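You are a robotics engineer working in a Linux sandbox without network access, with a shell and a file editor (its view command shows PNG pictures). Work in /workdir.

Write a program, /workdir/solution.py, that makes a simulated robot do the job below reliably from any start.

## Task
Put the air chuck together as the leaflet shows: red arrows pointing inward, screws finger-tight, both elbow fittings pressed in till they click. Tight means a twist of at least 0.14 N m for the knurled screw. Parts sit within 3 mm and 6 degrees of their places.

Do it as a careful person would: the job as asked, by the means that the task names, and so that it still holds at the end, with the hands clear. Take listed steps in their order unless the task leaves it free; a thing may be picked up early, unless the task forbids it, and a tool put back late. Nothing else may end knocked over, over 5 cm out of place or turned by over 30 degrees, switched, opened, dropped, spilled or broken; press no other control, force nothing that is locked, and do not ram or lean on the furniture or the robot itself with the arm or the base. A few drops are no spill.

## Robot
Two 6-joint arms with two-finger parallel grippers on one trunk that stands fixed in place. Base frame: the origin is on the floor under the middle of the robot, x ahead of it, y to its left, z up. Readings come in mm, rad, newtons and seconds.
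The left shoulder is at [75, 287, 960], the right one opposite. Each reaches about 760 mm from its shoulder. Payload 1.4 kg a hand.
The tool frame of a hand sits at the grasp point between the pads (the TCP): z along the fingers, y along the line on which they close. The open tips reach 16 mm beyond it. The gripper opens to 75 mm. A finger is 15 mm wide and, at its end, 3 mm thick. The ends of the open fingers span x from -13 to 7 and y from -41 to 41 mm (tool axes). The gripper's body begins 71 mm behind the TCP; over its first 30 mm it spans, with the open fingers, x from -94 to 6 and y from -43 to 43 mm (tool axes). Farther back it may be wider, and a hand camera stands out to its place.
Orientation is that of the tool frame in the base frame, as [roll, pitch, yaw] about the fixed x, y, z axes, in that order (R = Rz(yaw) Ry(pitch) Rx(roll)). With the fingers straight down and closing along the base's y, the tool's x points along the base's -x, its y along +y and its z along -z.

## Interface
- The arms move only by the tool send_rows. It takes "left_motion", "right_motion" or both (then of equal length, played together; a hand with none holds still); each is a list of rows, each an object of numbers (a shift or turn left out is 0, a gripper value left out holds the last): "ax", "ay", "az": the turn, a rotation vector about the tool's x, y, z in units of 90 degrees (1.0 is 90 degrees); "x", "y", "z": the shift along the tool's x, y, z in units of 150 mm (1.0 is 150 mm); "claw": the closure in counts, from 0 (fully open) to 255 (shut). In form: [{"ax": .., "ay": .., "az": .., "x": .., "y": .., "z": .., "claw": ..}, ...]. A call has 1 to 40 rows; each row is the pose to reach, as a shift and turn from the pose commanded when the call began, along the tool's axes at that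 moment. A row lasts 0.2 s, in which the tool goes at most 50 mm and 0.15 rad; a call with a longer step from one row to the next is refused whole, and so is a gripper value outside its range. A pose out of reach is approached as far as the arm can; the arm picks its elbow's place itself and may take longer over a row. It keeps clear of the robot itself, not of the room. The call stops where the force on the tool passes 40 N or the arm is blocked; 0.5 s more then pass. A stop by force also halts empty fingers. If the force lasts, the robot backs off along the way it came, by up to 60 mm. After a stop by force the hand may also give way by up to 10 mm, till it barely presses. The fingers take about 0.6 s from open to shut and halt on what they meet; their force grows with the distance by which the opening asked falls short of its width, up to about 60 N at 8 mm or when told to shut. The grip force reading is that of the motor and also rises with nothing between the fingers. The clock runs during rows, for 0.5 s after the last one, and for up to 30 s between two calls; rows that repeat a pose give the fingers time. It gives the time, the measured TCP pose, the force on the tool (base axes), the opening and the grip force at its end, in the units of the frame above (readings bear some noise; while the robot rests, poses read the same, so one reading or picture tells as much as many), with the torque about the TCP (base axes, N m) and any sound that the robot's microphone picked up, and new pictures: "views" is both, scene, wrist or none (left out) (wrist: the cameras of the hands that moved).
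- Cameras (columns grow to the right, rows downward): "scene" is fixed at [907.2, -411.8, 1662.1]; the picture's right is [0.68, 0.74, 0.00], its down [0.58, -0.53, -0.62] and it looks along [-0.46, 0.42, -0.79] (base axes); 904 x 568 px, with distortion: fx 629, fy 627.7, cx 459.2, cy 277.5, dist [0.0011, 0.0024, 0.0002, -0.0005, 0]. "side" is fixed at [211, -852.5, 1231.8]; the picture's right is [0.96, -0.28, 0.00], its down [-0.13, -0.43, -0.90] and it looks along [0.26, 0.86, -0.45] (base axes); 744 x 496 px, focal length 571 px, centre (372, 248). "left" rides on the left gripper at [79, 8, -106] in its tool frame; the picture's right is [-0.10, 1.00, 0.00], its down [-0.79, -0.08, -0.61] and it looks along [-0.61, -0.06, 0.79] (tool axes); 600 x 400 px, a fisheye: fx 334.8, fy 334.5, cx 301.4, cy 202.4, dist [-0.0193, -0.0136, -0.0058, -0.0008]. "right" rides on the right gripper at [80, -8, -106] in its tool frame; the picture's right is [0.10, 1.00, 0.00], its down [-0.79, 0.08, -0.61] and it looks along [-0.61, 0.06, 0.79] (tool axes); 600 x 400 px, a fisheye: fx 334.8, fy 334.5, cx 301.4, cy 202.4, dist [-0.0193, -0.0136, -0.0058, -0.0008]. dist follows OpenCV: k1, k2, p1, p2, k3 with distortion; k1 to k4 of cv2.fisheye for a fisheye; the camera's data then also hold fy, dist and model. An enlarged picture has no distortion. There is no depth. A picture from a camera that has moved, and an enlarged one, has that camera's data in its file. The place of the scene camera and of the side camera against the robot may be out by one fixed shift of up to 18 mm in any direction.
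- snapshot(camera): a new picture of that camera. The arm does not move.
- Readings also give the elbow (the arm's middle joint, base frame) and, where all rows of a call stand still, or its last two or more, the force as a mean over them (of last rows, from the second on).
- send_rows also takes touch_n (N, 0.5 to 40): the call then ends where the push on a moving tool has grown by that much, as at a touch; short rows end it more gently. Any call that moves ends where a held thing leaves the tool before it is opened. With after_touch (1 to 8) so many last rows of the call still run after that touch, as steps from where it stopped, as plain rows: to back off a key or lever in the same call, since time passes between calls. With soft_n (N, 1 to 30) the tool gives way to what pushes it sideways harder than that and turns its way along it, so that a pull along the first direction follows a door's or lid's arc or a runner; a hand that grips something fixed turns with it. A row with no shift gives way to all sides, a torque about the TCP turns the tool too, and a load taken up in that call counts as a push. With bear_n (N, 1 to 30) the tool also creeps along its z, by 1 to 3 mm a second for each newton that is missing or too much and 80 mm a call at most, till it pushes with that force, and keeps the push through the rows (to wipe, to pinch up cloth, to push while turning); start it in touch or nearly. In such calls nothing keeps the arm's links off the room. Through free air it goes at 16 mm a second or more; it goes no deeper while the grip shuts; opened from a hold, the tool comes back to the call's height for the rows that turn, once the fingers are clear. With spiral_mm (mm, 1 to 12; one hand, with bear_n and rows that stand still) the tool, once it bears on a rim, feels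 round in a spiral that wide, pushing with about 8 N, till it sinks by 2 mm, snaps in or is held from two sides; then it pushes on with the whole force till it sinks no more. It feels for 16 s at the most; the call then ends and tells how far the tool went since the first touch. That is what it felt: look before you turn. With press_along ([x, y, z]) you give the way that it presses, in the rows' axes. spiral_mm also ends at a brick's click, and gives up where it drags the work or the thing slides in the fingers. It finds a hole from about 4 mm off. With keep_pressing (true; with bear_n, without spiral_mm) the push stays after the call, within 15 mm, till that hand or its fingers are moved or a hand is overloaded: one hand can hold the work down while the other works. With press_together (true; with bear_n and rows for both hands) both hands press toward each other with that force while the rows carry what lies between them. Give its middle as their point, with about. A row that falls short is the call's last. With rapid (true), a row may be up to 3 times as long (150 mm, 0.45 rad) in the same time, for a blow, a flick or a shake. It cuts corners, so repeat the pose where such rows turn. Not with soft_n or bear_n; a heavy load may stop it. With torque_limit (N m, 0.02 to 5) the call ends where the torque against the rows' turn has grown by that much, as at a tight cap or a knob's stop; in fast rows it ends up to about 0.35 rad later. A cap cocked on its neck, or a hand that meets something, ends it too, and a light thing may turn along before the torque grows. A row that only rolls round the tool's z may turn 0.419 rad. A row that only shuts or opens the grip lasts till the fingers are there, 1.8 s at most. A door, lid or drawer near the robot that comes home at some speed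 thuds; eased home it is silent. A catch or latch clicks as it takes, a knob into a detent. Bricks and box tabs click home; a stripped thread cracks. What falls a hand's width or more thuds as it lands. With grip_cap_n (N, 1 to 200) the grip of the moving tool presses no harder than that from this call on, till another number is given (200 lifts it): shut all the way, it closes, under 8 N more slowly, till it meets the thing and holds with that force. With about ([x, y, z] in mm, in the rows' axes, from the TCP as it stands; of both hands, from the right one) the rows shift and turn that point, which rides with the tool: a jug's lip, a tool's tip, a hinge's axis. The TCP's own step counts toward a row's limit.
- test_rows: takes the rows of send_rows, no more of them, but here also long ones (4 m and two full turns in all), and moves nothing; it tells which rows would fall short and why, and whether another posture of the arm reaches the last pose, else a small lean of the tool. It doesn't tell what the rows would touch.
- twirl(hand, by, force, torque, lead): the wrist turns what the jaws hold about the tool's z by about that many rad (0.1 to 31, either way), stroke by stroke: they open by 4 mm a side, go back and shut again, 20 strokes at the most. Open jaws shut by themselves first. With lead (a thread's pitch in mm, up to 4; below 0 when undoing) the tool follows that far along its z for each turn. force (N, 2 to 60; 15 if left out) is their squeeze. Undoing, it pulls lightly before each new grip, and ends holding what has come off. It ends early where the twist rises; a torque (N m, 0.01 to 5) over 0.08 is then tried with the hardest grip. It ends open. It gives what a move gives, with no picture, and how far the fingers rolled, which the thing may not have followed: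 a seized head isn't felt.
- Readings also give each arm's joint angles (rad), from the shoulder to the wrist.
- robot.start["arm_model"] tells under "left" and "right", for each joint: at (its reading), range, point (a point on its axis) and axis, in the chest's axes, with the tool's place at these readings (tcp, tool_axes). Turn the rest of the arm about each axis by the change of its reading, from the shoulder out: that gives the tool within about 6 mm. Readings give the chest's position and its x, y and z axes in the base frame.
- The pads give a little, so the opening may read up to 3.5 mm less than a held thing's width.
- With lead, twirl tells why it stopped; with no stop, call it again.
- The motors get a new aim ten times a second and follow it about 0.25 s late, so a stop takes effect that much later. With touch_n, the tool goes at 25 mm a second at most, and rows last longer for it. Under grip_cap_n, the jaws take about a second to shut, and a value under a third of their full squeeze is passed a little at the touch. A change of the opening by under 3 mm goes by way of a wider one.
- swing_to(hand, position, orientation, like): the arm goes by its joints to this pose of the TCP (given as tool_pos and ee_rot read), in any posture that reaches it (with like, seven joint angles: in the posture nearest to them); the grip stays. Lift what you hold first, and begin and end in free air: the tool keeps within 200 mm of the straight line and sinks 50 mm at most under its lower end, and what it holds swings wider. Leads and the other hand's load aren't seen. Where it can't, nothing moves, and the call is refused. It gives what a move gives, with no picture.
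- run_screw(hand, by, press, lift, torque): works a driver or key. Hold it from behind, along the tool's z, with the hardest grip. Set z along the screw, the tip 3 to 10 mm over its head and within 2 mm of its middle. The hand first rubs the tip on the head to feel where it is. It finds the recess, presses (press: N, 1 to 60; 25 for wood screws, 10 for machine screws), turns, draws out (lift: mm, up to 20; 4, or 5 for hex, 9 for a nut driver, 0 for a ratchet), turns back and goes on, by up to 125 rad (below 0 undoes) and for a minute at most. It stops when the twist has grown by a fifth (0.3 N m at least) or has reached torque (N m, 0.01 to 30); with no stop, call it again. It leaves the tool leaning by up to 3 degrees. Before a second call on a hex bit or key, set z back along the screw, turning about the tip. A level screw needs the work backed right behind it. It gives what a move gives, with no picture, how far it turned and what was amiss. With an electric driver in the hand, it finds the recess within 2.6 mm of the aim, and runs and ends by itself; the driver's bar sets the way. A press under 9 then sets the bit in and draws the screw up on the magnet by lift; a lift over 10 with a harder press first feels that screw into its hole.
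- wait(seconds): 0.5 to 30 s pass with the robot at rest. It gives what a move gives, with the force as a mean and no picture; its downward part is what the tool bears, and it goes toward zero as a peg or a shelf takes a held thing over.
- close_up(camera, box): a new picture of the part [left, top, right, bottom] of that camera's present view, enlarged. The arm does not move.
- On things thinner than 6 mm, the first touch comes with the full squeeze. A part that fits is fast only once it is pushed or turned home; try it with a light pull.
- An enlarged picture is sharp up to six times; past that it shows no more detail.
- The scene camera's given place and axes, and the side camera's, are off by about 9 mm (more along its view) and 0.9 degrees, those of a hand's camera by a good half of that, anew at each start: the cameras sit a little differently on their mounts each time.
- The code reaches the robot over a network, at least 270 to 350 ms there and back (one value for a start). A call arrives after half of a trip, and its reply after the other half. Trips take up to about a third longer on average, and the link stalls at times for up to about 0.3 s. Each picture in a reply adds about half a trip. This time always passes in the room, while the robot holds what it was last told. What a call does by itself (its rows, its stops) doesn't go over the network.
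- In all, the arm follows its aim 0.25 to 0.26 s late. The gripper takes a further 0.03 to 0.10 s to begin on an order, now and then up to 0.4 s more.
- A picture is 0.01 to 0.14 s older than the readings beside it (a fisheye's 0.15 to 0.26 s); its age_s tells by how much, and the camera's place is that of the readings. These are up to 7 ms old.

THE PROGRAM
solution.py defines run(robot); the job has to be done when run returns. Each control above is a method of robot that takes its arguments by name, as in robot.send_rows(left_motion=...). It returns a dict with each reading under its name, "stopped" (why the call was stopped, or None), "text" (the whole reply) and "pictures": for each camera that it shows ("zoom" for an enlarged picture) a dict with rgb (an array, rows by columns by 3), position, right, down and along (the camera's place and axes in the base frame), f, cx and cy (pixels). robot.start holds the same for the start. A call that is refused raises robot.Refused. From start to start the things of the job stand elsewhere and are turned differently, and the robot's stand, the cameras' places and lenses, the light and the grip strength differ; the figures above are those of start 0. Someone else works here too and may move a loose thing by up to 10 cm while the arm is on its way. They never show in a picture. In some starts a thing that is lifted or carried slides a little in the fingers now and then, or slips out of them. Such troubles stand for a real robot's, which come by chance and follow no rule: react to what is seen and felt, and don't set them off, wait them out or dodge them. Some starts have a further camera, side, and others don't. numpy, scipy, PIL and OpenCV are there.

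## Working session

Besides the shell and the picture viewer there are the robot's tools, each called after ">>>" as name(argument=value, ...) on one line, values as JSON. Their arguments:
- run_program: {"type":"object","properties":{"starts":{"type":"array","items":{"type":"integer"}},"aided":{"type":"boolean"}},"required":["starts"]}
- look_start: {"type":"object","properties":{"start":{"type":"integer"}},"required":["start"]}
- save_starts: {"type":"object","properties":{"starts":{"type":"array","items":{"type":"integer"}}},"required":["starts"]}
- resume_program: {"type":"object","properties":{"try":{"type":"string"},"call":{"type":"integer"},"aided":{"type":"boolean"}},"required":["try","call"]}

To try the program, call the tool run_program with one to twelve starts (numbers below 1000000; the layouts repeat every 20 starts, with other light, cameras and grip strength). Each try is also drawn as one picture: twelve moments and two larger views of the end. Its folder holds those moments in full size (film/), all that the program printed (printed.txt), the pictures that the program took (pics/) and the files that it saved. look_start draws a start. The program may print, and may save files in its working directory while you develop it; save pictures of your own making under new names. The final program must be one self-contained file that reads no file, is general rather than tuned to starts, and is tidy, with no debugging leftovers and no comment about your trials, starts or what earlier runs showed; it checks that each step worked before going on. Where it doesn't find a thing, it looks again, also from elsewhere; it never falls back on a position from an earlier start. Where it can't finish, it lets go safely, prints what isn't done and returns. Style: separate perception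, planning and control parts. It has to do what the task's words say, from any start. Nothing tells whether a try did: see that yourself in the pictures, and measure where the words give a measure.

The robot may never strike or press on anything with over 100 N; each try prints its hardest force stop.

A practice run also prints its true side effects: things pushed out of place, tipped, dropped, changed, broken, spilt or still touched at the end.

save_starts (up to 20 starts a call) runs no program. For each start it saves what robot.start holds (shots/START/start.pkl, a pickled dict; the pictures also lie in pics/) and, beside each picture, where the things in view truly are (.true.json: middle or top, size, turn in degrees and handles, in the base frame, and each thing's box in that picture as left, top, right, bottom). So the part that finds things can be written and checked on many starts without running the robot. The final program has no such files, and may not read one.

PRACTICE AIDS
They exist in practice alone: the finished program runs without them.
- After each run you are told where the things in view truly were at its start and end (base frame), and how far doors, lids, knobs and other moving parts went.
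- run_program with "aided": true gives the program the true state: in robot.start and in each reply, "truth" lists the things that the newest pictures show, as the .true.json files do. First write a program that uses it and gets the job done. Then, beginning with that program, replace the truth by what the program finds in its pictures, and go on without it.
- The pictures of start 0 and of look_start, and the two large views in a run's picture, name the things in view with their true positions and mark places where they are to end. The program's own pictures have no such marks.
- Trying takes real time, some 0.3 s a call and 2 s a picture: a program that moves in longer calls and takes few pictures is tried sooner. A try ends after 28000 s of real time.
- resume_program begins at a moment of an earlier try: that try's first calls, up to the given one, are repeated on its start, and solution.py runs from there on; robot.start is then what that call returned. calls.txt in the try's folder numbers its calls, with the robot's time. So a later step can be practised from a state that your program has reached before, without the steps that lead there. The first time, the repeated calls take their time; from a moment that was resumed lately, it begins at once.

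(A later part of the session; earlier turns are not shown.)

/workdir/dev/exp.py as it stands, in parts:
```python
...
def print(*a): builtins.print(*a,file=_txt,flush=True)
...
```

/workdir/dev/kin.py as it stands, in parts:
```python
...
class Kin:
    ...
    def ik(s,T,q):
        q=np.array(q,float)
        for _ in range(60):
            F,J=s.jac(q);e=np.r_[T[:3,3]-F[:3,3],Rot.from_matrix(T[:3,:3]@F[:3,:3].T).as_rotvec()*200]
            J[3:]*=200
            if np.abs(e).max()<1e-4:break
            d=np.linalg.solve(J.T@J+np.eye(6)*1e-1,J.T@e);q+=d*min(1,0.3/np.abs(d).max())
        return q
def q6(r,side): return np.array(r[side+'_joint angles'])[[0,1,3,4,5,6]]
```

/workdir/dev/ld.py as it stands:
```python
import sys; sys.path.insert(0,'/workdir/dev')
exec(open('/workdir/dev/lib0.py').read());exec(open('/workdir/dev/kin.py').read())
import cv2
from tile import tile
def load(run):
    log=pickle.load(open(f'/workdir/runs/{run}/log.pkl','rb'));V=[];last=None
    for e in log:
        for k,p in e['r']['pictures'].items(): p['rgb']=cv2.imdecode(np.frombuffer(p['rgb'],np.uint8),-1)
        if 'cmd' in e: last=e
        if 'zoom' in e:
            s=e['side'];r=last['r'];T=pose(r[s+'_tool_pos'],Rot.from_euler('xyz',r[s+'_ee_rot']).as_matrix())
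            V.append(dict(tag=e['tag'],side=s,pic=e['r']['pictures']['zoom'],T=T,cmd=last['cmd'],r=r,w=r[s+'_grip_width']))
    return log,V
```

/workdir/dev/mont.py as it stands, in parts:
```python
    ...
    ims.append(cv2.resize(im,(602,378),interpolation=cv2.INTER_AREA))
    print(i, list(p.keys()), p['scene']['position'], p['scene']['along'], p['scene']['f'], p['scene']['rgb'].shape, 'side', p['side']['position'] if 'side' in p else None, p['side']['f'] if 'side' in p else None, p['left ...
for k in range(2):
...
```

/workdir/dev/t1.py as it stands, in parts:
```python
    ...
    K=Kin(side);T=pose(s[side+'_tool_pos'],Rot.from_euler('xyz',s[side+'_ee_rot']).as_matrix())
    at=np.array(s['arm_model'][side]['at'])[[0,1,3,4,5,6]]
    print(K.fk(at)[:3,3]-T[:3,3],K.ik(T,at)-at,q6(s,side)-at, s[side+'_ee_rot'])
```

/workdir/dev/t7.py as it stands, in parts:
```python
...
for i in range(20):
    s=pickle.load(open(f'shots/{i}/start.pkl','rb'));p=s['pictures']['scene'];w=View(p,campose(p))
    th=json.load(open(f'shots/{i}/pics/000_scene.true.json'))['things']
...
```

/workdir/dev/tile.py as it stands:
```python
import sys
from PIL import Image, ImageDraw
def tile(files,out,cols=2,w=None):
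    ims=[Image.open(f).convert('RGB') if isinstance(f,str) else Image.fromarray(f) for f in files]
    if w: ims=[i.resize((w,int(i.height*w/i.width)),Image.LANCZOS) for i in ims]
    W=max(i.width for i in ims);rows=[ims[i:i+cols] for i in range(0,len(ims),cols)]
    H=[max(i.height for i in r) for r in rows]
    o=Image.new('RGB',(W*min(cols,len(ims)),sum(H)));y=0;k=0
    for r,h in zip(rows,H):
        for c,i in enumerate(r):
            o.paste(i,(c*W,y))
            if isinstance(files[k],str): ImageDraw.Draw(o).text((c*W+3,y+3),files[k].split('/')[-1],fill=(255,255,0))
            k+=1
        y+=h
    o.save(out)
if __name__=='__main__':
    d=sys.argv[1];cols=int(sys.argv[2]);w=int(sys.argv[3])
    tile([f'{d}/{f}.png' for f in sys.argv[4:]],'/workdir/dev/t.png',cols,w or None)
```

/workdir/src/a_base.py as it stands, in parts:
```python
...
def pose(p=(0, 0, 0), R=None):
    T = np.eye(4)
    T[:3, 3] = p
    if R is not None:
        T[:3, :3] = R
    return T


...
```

View /workdir/start0/pics/000_scene.png

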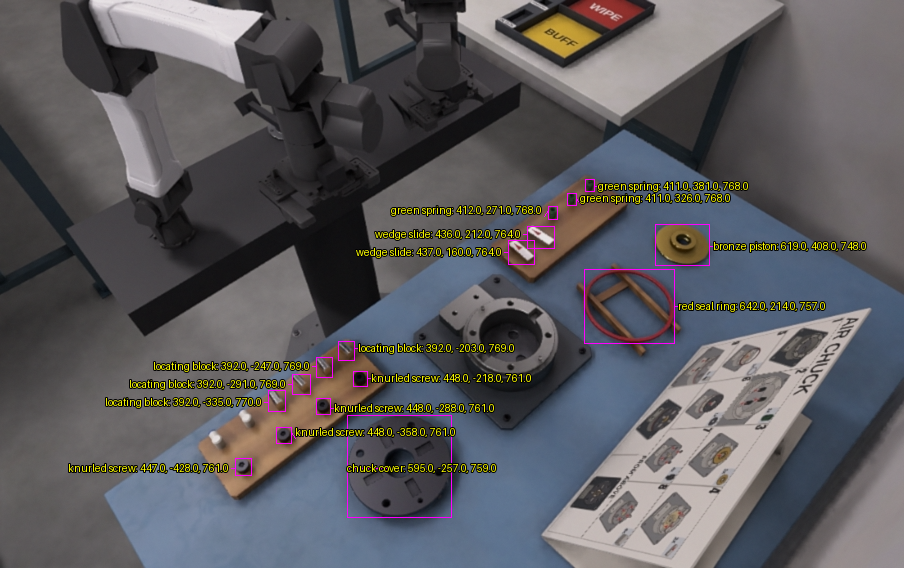

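```bash
cd /workdir && ls runs/002_start0/pics runs/003_start0/pics | head -80; cat > dev/v1.py <<'E'
from ld import *
log,V=load('005_start0')
for i,v in enumerate(V):
    if v['tag']!='chuck': print(i,v['tag'],v['side'],v['T'][:3,3],v['pic']['f'])
tile([V[i]['pic']['rgb'] for i in range(0,7)],'dev/t.png',3)
tile([V[i]['pic']['rgb'] for i in range(22,30)],'dev/t2.png',3)
E
python dev/v1.py; cat shots/0/pics/*scene*.true.json | head -c 1500
```

```text
runs/002_start0/pics:
000_left.json
000_left.png
000_right.json
000_right.png
000_scene.json
000_scene.png
000_side.json
000_side.png
001_zoom.json
001_zoom.png
002_zoom.json
002_zoom.png
003_zoom.json
003_zoom.png
004_zoom.json
004_zoom.png
005_zoom.json
005_zoom.png
006_zoom.json
006_zoom.png
007_zoom.json
007_zoom.png
008_zoom.json
008_zoom.png
009_zoom.json
009_zoom.png
010_zoom.json
010_zoom.png
011_zoom.json
011_zoom.png
012_zoom.json
012_zoom.png
014_zoom.json
014_zoom.png
015_zoom.json
015_zoom.png
016_zoom.json
016_zoom.png

runs/003_start0/pics:
000_left.json
000_left.png
000_right.json
000_right.png
000_scene.json
000_scene.png
000_side.json
000_side.png
002_left.json
002_left.png
003_zoom.json
003_zoom.png
005_zoom.json
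005_zoom.png
006_zoom.json
006_zoom.png
007_left.json
007_left.png
007_scene.json
007_scene.png
008_zoom.json
008_zoom.png
009_left.json
009_left.png
009_scene.json
009_scene.png
010_zoom.json
010_zoom.png
011_zoom.json
011_zoom.png
0 tray left [434.8 303.2 903.3] 343.1
1 spring left [429.  325.8 807.2] 1053.3
2 slide left [460.1 186.  813.2] 649.1
3 slide left [447.5 187.7 794.9] 636.8
4 piston left [630.8 405.7 825.7] 601.4
5 ring left [623.9 214.2 843.7] 440.8
6 ring left [506.4 214.  914.7] 846.2
22 tray right [ 435.8 -301.6  902.4] 326.1
23 block right [ 408.4 -246.3  816.8] 1093.6
24 block right [ 402.6 -246.2  808.4] 1093.6
25 screw right [ 466.3 -284.2  817.6] 1246.9
26 elbow right [ 410.4 -400.   828. ] 836.8
27 elbow right [ 403.3 -400.7  818.5] 815.9
28 cover right [ 601.3 -259.6  844.4] 448.6
29 cover right [ 521.5 -260.5  891.2] 773.1
{"time_s": 0.0, "things": [{"name": "green spring", "centre": [411.0, 381.0, 768.0], "size": [16.0, 16.0, 20.0], "yaw": -90.0, "tilt": 0, "foot_top_z": [758.0, 778.0], "box": [585, 179, 594, 191]}, {"name": "green spring", "centre": [411.0, 326.0, 768.0], "size": [16.0, 16.0, 20.0], "yaw": -90.0, "tilt": 0, "foot_top_z": [758.0, 778.0], "box": [567, 193, 576, 205]}, {"name": "green spring", "centre": [412.0, 271.0, 768.0], "size": [16.0, 16.0, 20.0], "yaw": -90.0, "tilt": 0, "foot_top_z": [758.0, 778.0], "box": [548, 206, 557, 219]}, {"name": "bronze piston", "centre": [619.0, 408.0, 748.0], "size": [99.0, 99.0, 17.0], "yaw": -96.0, "tilt": 0, "foot_top_z": [740.0, 757.0], "box": [655, 224, 709, 265]}, {"name": "wedge slide", "centre": [436.0, 212.0, 764.0], "size": [52.0, 16.0, 12.0], "yaw": 4.0, "tilt": 0, "foot_top_z": [758.0, 770.0], "box": [527, 226, 554, 248]}, {"name": "wedge slide", "centre": [437.0, 160.0, 764.0], "size":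 [52.0, 16.0, 12.0], "yaw": -4.0, "tilt": 0, "foot_top_z": [758.0, 770.0], "box": [508, 240, 534, 264]}, {"name": "red seal ring", "centre": [642.0, 214.0, 757.0], "size": [153.0, 153.0, 6.0], "yaw": -100.0, "tilt": 0, "foot_top_z": [754.0, 760.0], "box": [584, 269, 674, 343]}, {"name": "chuck cover", "centre": [595.0, -257.0, 759.0], "size": [150.0, 150.0, 10.0], "yaw": -101.0, "tilt": 0, "foot_top_z": [754.0, 764.0], "box": [347, 415, 451, 517]}, {"name": "locating block", "centre": [392.0, -203.0, 769.0], "size": [24.0, 12.0, 23.0], "yaw": 3.0, "t
```

View /workdir/dev/t.png

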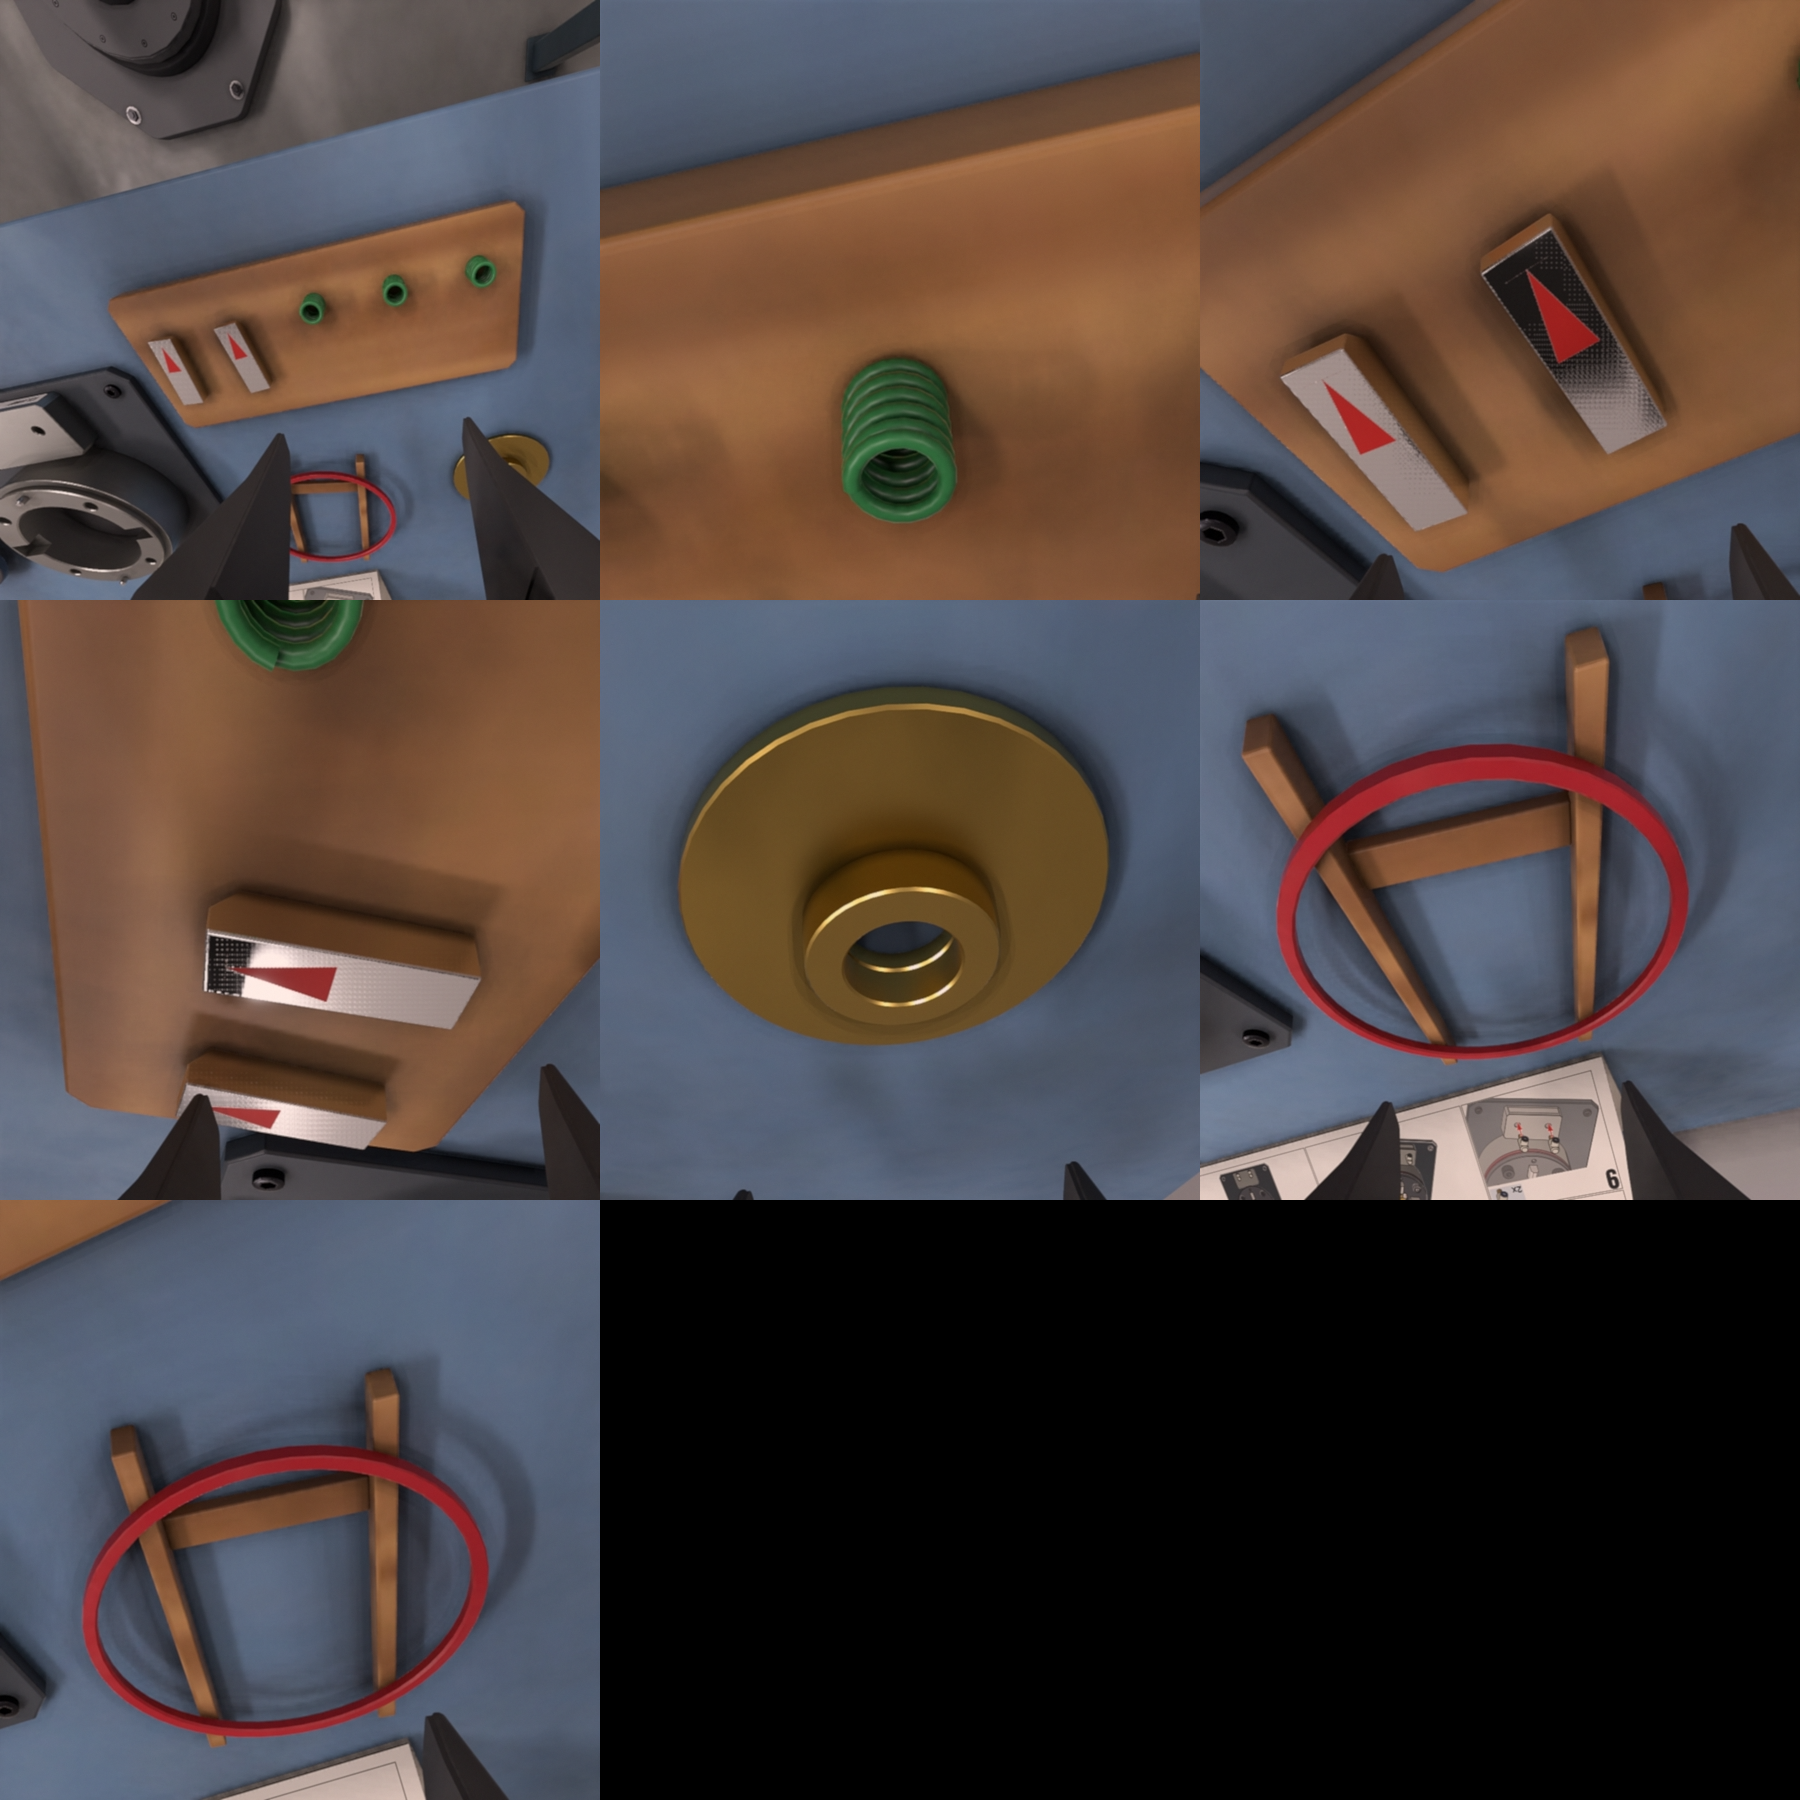

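View /workdir/dev/t2.png

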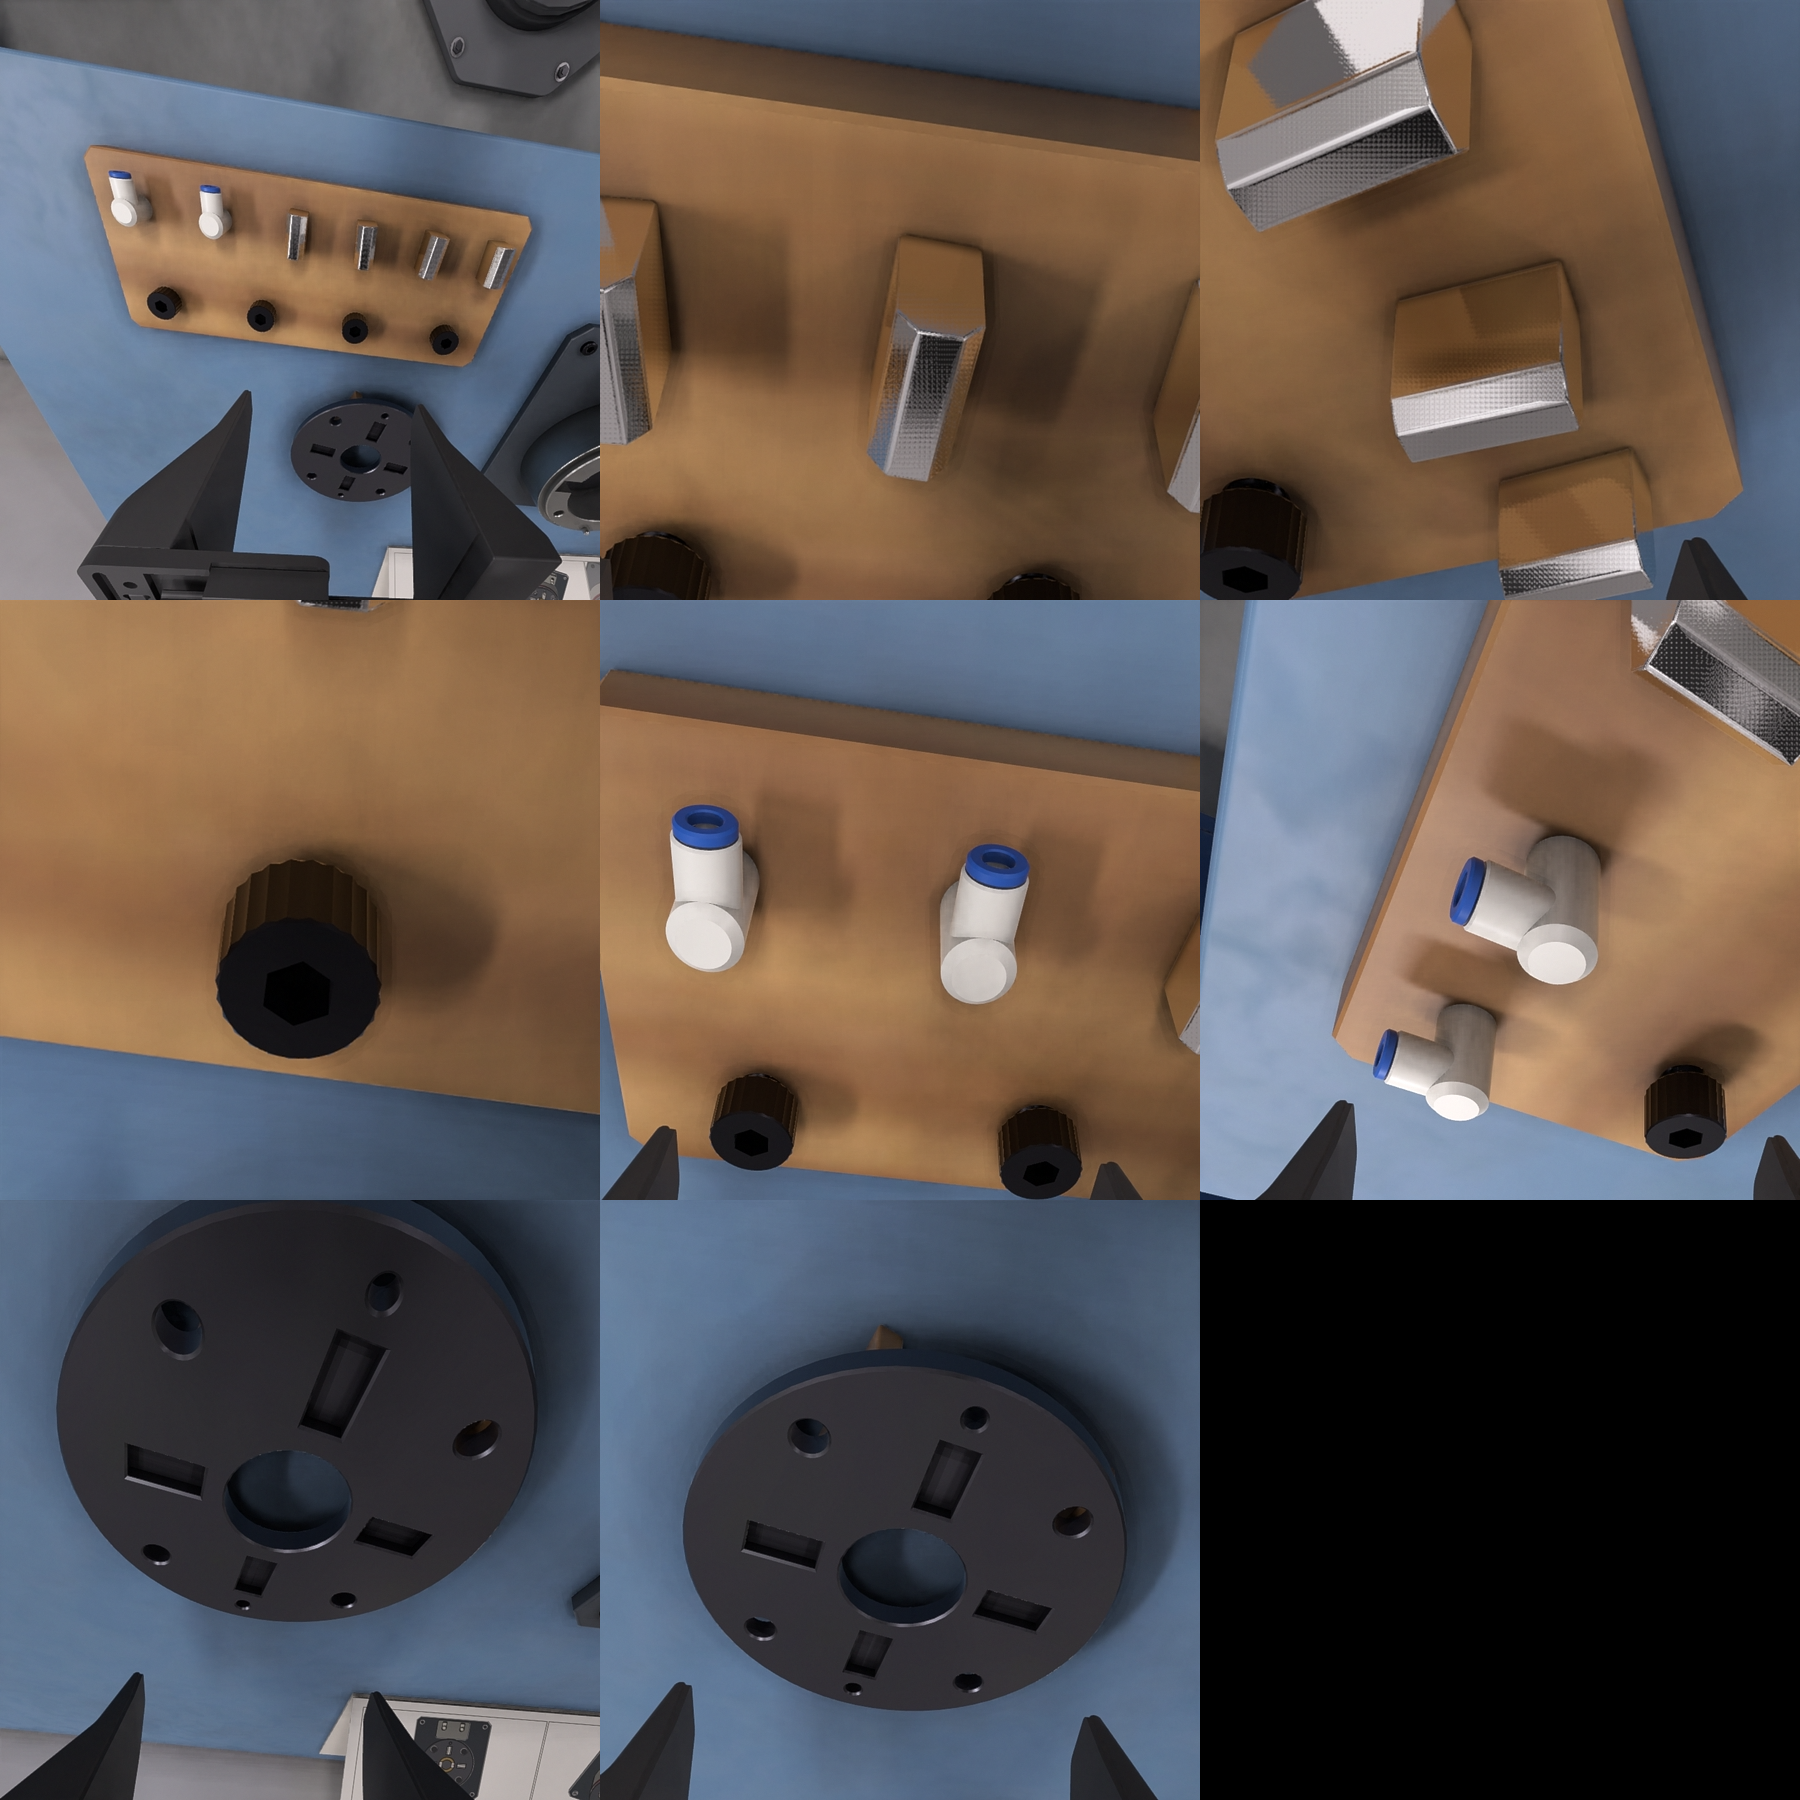

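```bash
cd /workdir && python dev/tile.py runs/002_start0/pics 3 620 001_zoom 002_zoom 003_zoom 004_zoom 005_zoom 006_zoom 007_zoom 008_zoom 009_zoom; cat runs/002_start0/calls.txt | head -30
```

```text
1 0.2 s close_up
2 0.7 s close_up
3 1.1 s close_up
4 1.6 s close_up
5 2.0 s close_up
6 2.5 s close_up
7 2.9 s close_up
8 3.4 s close_up
9 3.8 s close_up
10 4.3 s close_up
11 4.8 s close_up
12 5.3 s close_up
13 5.7 s close_up
14 6.2 s close_up
15 6.7 s close_up
```

View /workdir/dev/t.png

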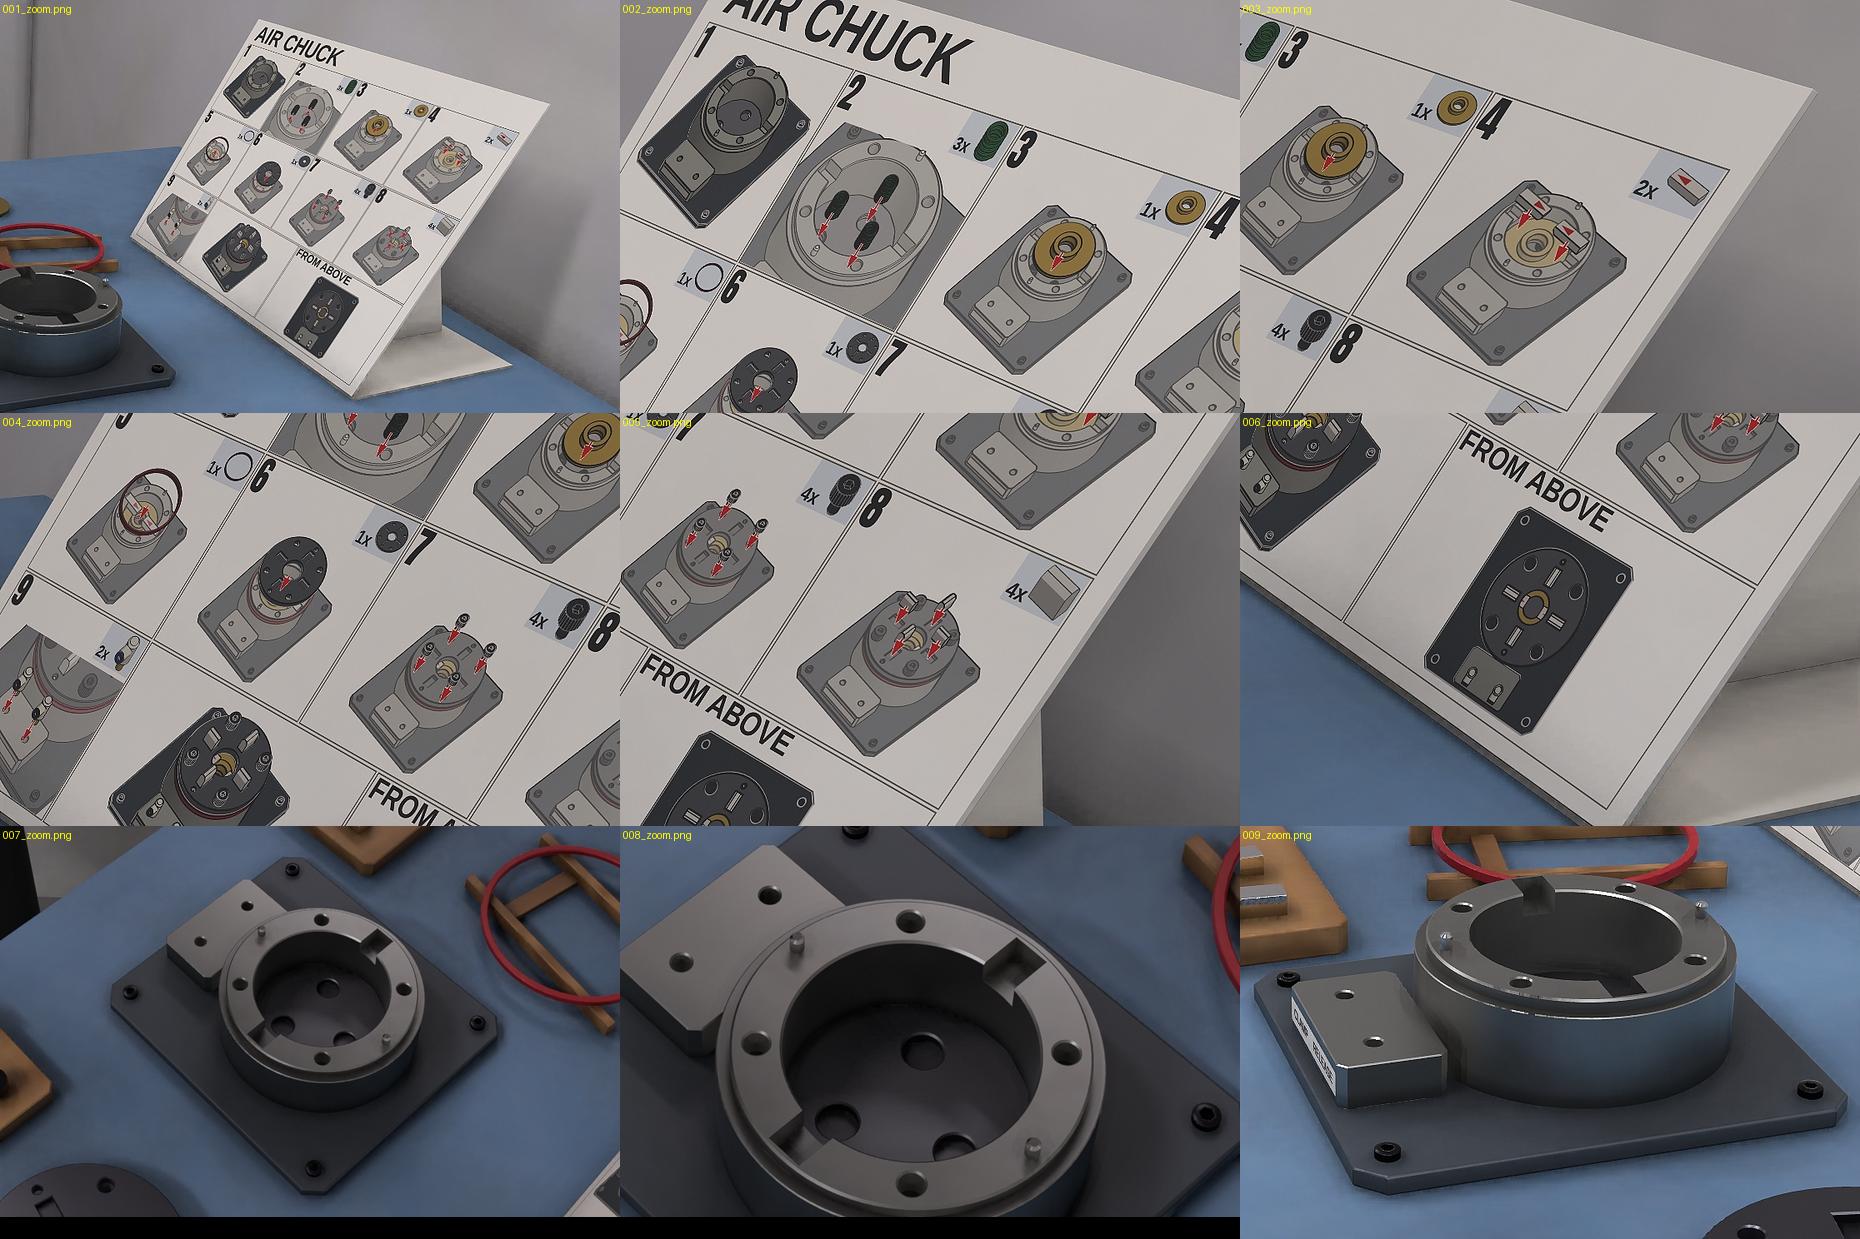

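```bash
cd /workdir && python - <<'E'
import sys; sys.path.insert(0,'dev')
from tile import tile
import glob
tile([glob.glob(f'shots/{i}/pics/*scene*.png')[0] for i in range(20)],'dev/t.png',5,380)
E
ls shots/3/pics; for i in $(seq 0 19); do ls shots/$i/pics | grep -c side.png; done | tr '\n' ' '
```

```text
000_left.json
000_left.png
000_left.true.json
000_right.json
000_right.png
000_right.true.json
000_scene.json
000_scene.png
000_scene.true.json
000_side.json
000_side.png
000_side.true.json
1 1 1 1 1 1 1 1 1 1 1 1 1 1 1 1 1 1 1 1 
```

View /workdir/dev/t.png

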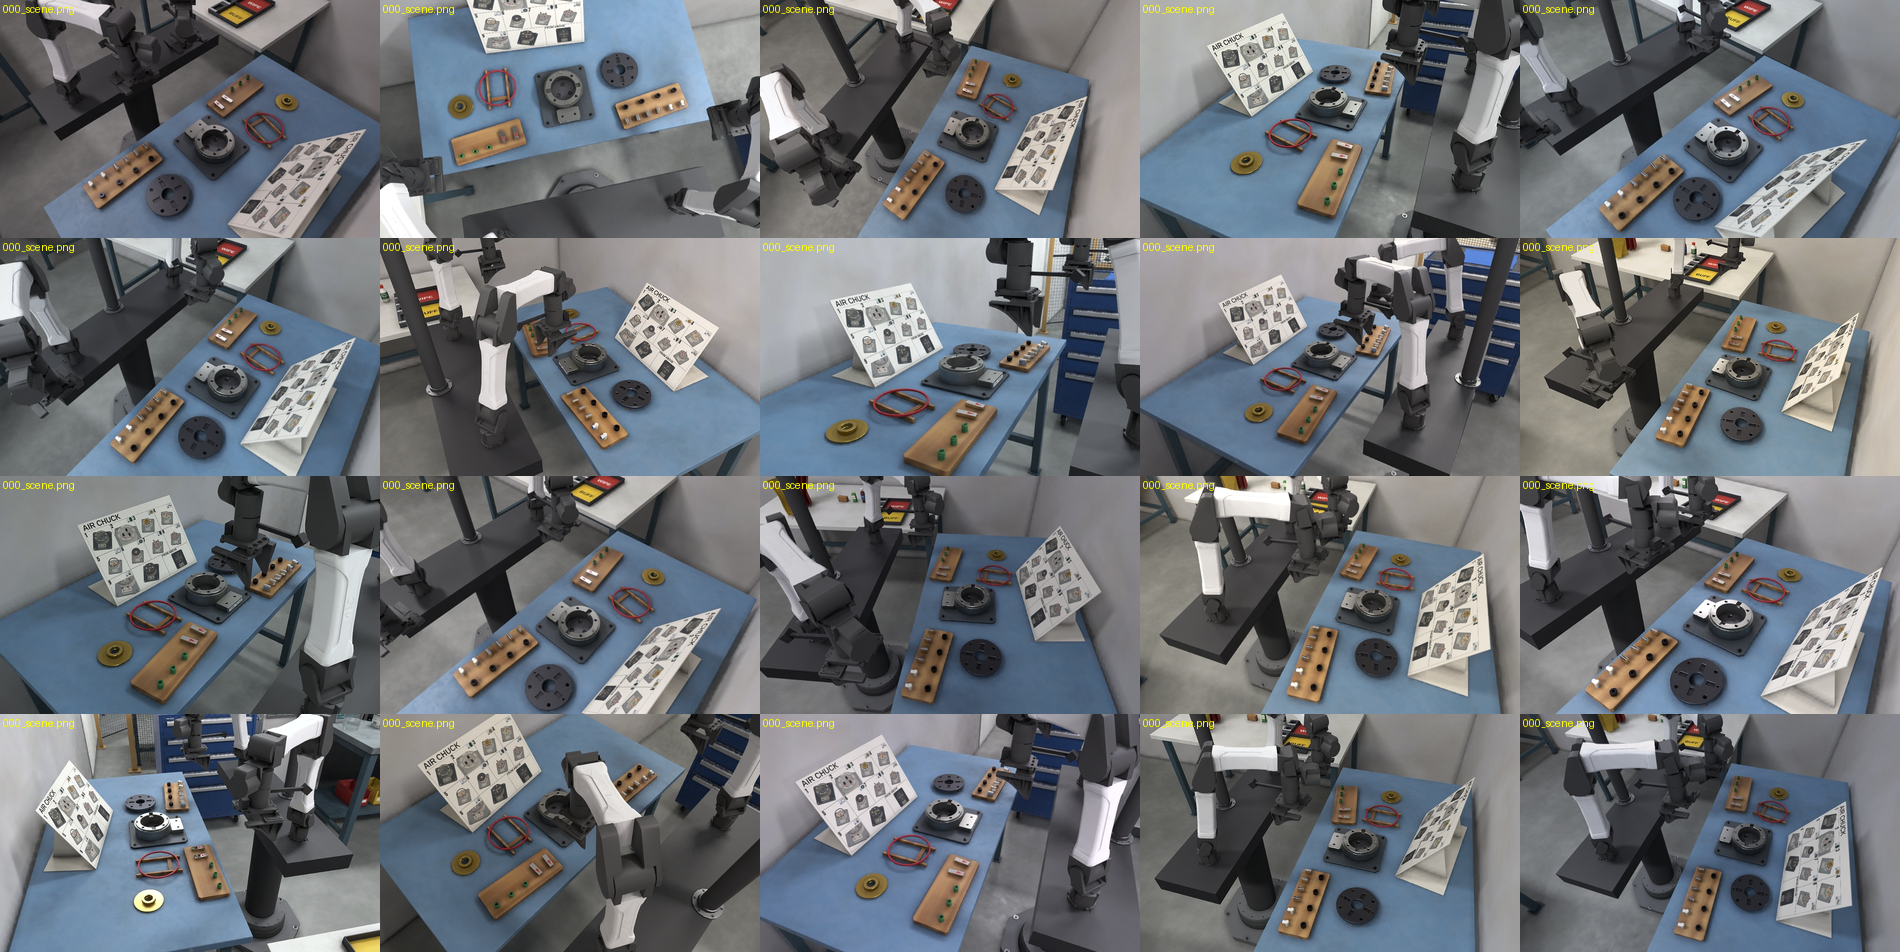

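```bash
cd /workdir && python - <<'E'
import sys; sys.path.insert(0,'dev')
from ld import *
for i in range(0,20,2):
    s=pickle.load(open(f'shots/{i}/start.pkl','rb'))
    o=[]
    for side in('left','right'):
        T=pose(s[side+'_tool_pos'],Rot.from_euler('xyz',s[side+'_ee_rot']).as_matrix());K=Kin(side);q=q6(s,side)
        o+=[(K.ik(T,q)-q)*1e3,T[:3,3]]
    print(i,s['chest position'],np.array(s['chest axes'])[0]*1e3,*o)
print(s.keys());print(s['arm_model']['left']);print(s['text'][:1500]); print({k:v for k,v in s['pictures']['left'].items() if k!='rgb'})
print(repr(s['left_tool_pos']),repr(s['left_ee_rot']))
E
```

```text
0 [0.0, -0.1, 960.1] [1000.    -0.4    0. ] [ 0.43 -0.08  0.9  -1.61 -0.1   0.88] [ 255.1   95.4 1013.3] [ 1.31 -0.6   0.37  0.45 -0.13  1.47] [ 302.7 -152.4 1019.4]
2 [-0.1, -0.1, 960.0] [1000.    -0.4    0. ] [ 1.17  2.48 -2.51  1.04  0.8   0.52] [319.5 103.8 986.2] [-1.04 -0.58  1.39 -1.04 -1.    0.57] [ 263.2 -461.3 1022.5]
4 [0.2, -0.0, 960.1] [1000.    -0.4    0. ] [-0.31  1.41 -2.2   1.36 -0.01  0.06] [ 307.   138.7 1014.7] [-1.48 -0.38  0.62 -0.86 -0.63  0.09] [ 254.3 -476.5 1021.3]
6 [0.0, -0.0, 960.0] [1000.    -0.4    0. ] [-0.08  0.9  -1.   -0.26  0.31 -1.63] [ 267.3  459.1 1025.2] [-1.15  0.13  2.29 -1.17 -2.36  0.27] [ 307.7 -129.8 1007.3]
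8 [0.0, 0.0, 960.1] [1000.    -0.4    0. ] [ 0.73  0.1  -1.58  1.58 -0.38  0.14] [ 301.7  143.2 1015.6] [ 0.05  0.57  0.15  0.73  0.43 -0.55] [ 303.2 -140.4  985.9]
10 [-0.1, -0.2, 959.8] [1000.    -0.4    0. ] [-0.49  2.26 -1.77  0.94 -1.36 -0.11] [ 301.5  150.  1006.3] [ 0.5   0.17 -0.39  0.49  1.12 -0.03] [ 265.1 -466.1  988.8]
12 [-0.0, -0.1, 959.9] [1000.    -0.4    0. ] [ 1.29  2.27 -2.01  1.43  0.6  -1.3 ] [310.  123.6 985.8] [-1.14  1.07  0.71 -0.98 -1.75 -0.56] [ 256.2 -475.   982.9]
14 [-0.1, -0.1, 959.9] [1000.    -0.4    0. ] [-0.86 -0.5  -0.11 -0.1  -0.64 -1.47] [303.5 140.8 985.2] [-0.8  -1.23  1.29 -0.8   0.47  0.64] [ 306.3 -131.5  985.4]
16 [-0.1, -0.1, 960.2] [1000.    -0.4    0. ] [ 0.49 -0.49  0.9  -1.41 -0.64  0.74] [300.3 132.7 986.1] [-1.09 -0.43 -0.04  0.1  -0.31  0.47] [ 254.4 -475.   982.5]
18 [0.1, 0.0, 959.9] [1000.    -0.4    0. ] [-1.05  0.36 -1.14 -1.55 -0.87 -0.59] [304.9 134.3 985.9] [-0.59  0.13 -2.45  1.6  -1.7  -0.15] [ 301.2 -143.5 1007.7]
dict_keys(['stopped', 'text', 't', 'left_tool_pos', 'left_ee_rot', 'left_force', 'left_torque', 'left_grip_width', 'left_finger_force', 'left_joint angles', 'left_elbow', 'right_tool_pos', 'right_ee_rot', 'right_force', 'right_torque', 'right_grip_width', 'right_finger_force', 'right_joint angles', 'right_elbow', 'chest position', 'chest axes', 'pictures', 'arm_model'])
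{'at': [0.514, 0.22026, 0.0, 1.55614, 1.35193, 1.55648, 0.50911], 'range': [[-2.58309, 3.01942], [-1.53589, 2.05949], [0.0, 0.0], [0.03491, 3.05433], [-1.53589, 1.53589], [0.03491, 3.10669], [-2.05949, 2.05949]], 'point': [[60.0, 300.0, -40.9], [77.4, 290.1, 0.0], [77.4, 290.1, 0.0], [127.6, 261.8, 257.6], [347.2, 137.8, 266.3], [382.4, 117.9, 192.9], [348.2, 136.7, 157.0]], 'axis': [[0.0, 0.0, -1.0], [0.4917, 0.8708, 0.0], [0.0, 0.0, 0.0], [0.4917, 0.8708, 0.0], [0.4917, 0.8708, 0.0], [0.8707, -0.4916, 0.0132], [-0.0045, 0.0189, 0.9998]], 'slides': [False, False, False, False, False, False, False], 'tcp': [304.8, 134.4, 25.9], 'tool_axes': [[-1.0, 0.005, -0.0046], [0.0051, 0.9998, -0.0189], [0.0045, -0.0189, -0.9998]]}
t: 0.0
left_tool_pos: [304.9, 134.3, 985.9]
left_ee_rot: [-3.122, 0.005, 3.137]
left_force: [0.0, 0.1, -0.3]
left_torque: [0.02, 0.0, 0.0]
left_grip_width: 75.3
left_finger_force: 0.0
left_joint angles: [0.515, 0.22, 0.0, 1.557, 1.353, 1.557, 0.51]
left_elbow: [126.6, 263.2, 1216.5]
right_tool_pos: [301.2, -143.5, 1007.7]
right_ee_rot: [3.122, 0.008, -3.138]
right_force: [0.2, 0.1, -0.9]
right_torque: [0.04, -0.02, 0.02]
right_grip_width: 75.0
right_finger_force: 0.1
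right_joint angles: [0.496, 0.194, 0.0, 1.503, 1.429, 1.559, 0.492]
right_elbow: [118.9, -267.3, 1220.0]
chest position: [0.1, 0.0, 959.9]
chest axes: [[1.0, -0.0004, 0.0], [0.0004, 1.0, 0.0], [0.0, 0.0, 1.0]]
{'position': array([ 223.8,  144.5, 1090.7]), 'right': array([ 0.1 ,  0.99, -0.02]), 'down': array([ 0.78, -0.07,  0.62]), 'along': array([ 0.61, -0.08, -0.79]), 'f': 334.8, 'cx': 301.4, 'cy': 202.4, 'fy': 334.5, 'dist': array([-0.02, -0.01, -0.01, -0.  ]), 'model': 'fisheye', 'age_s': 0.198}
[304.9, 134.3, 985.9] [-3.122, 0.005, 3.137]
```

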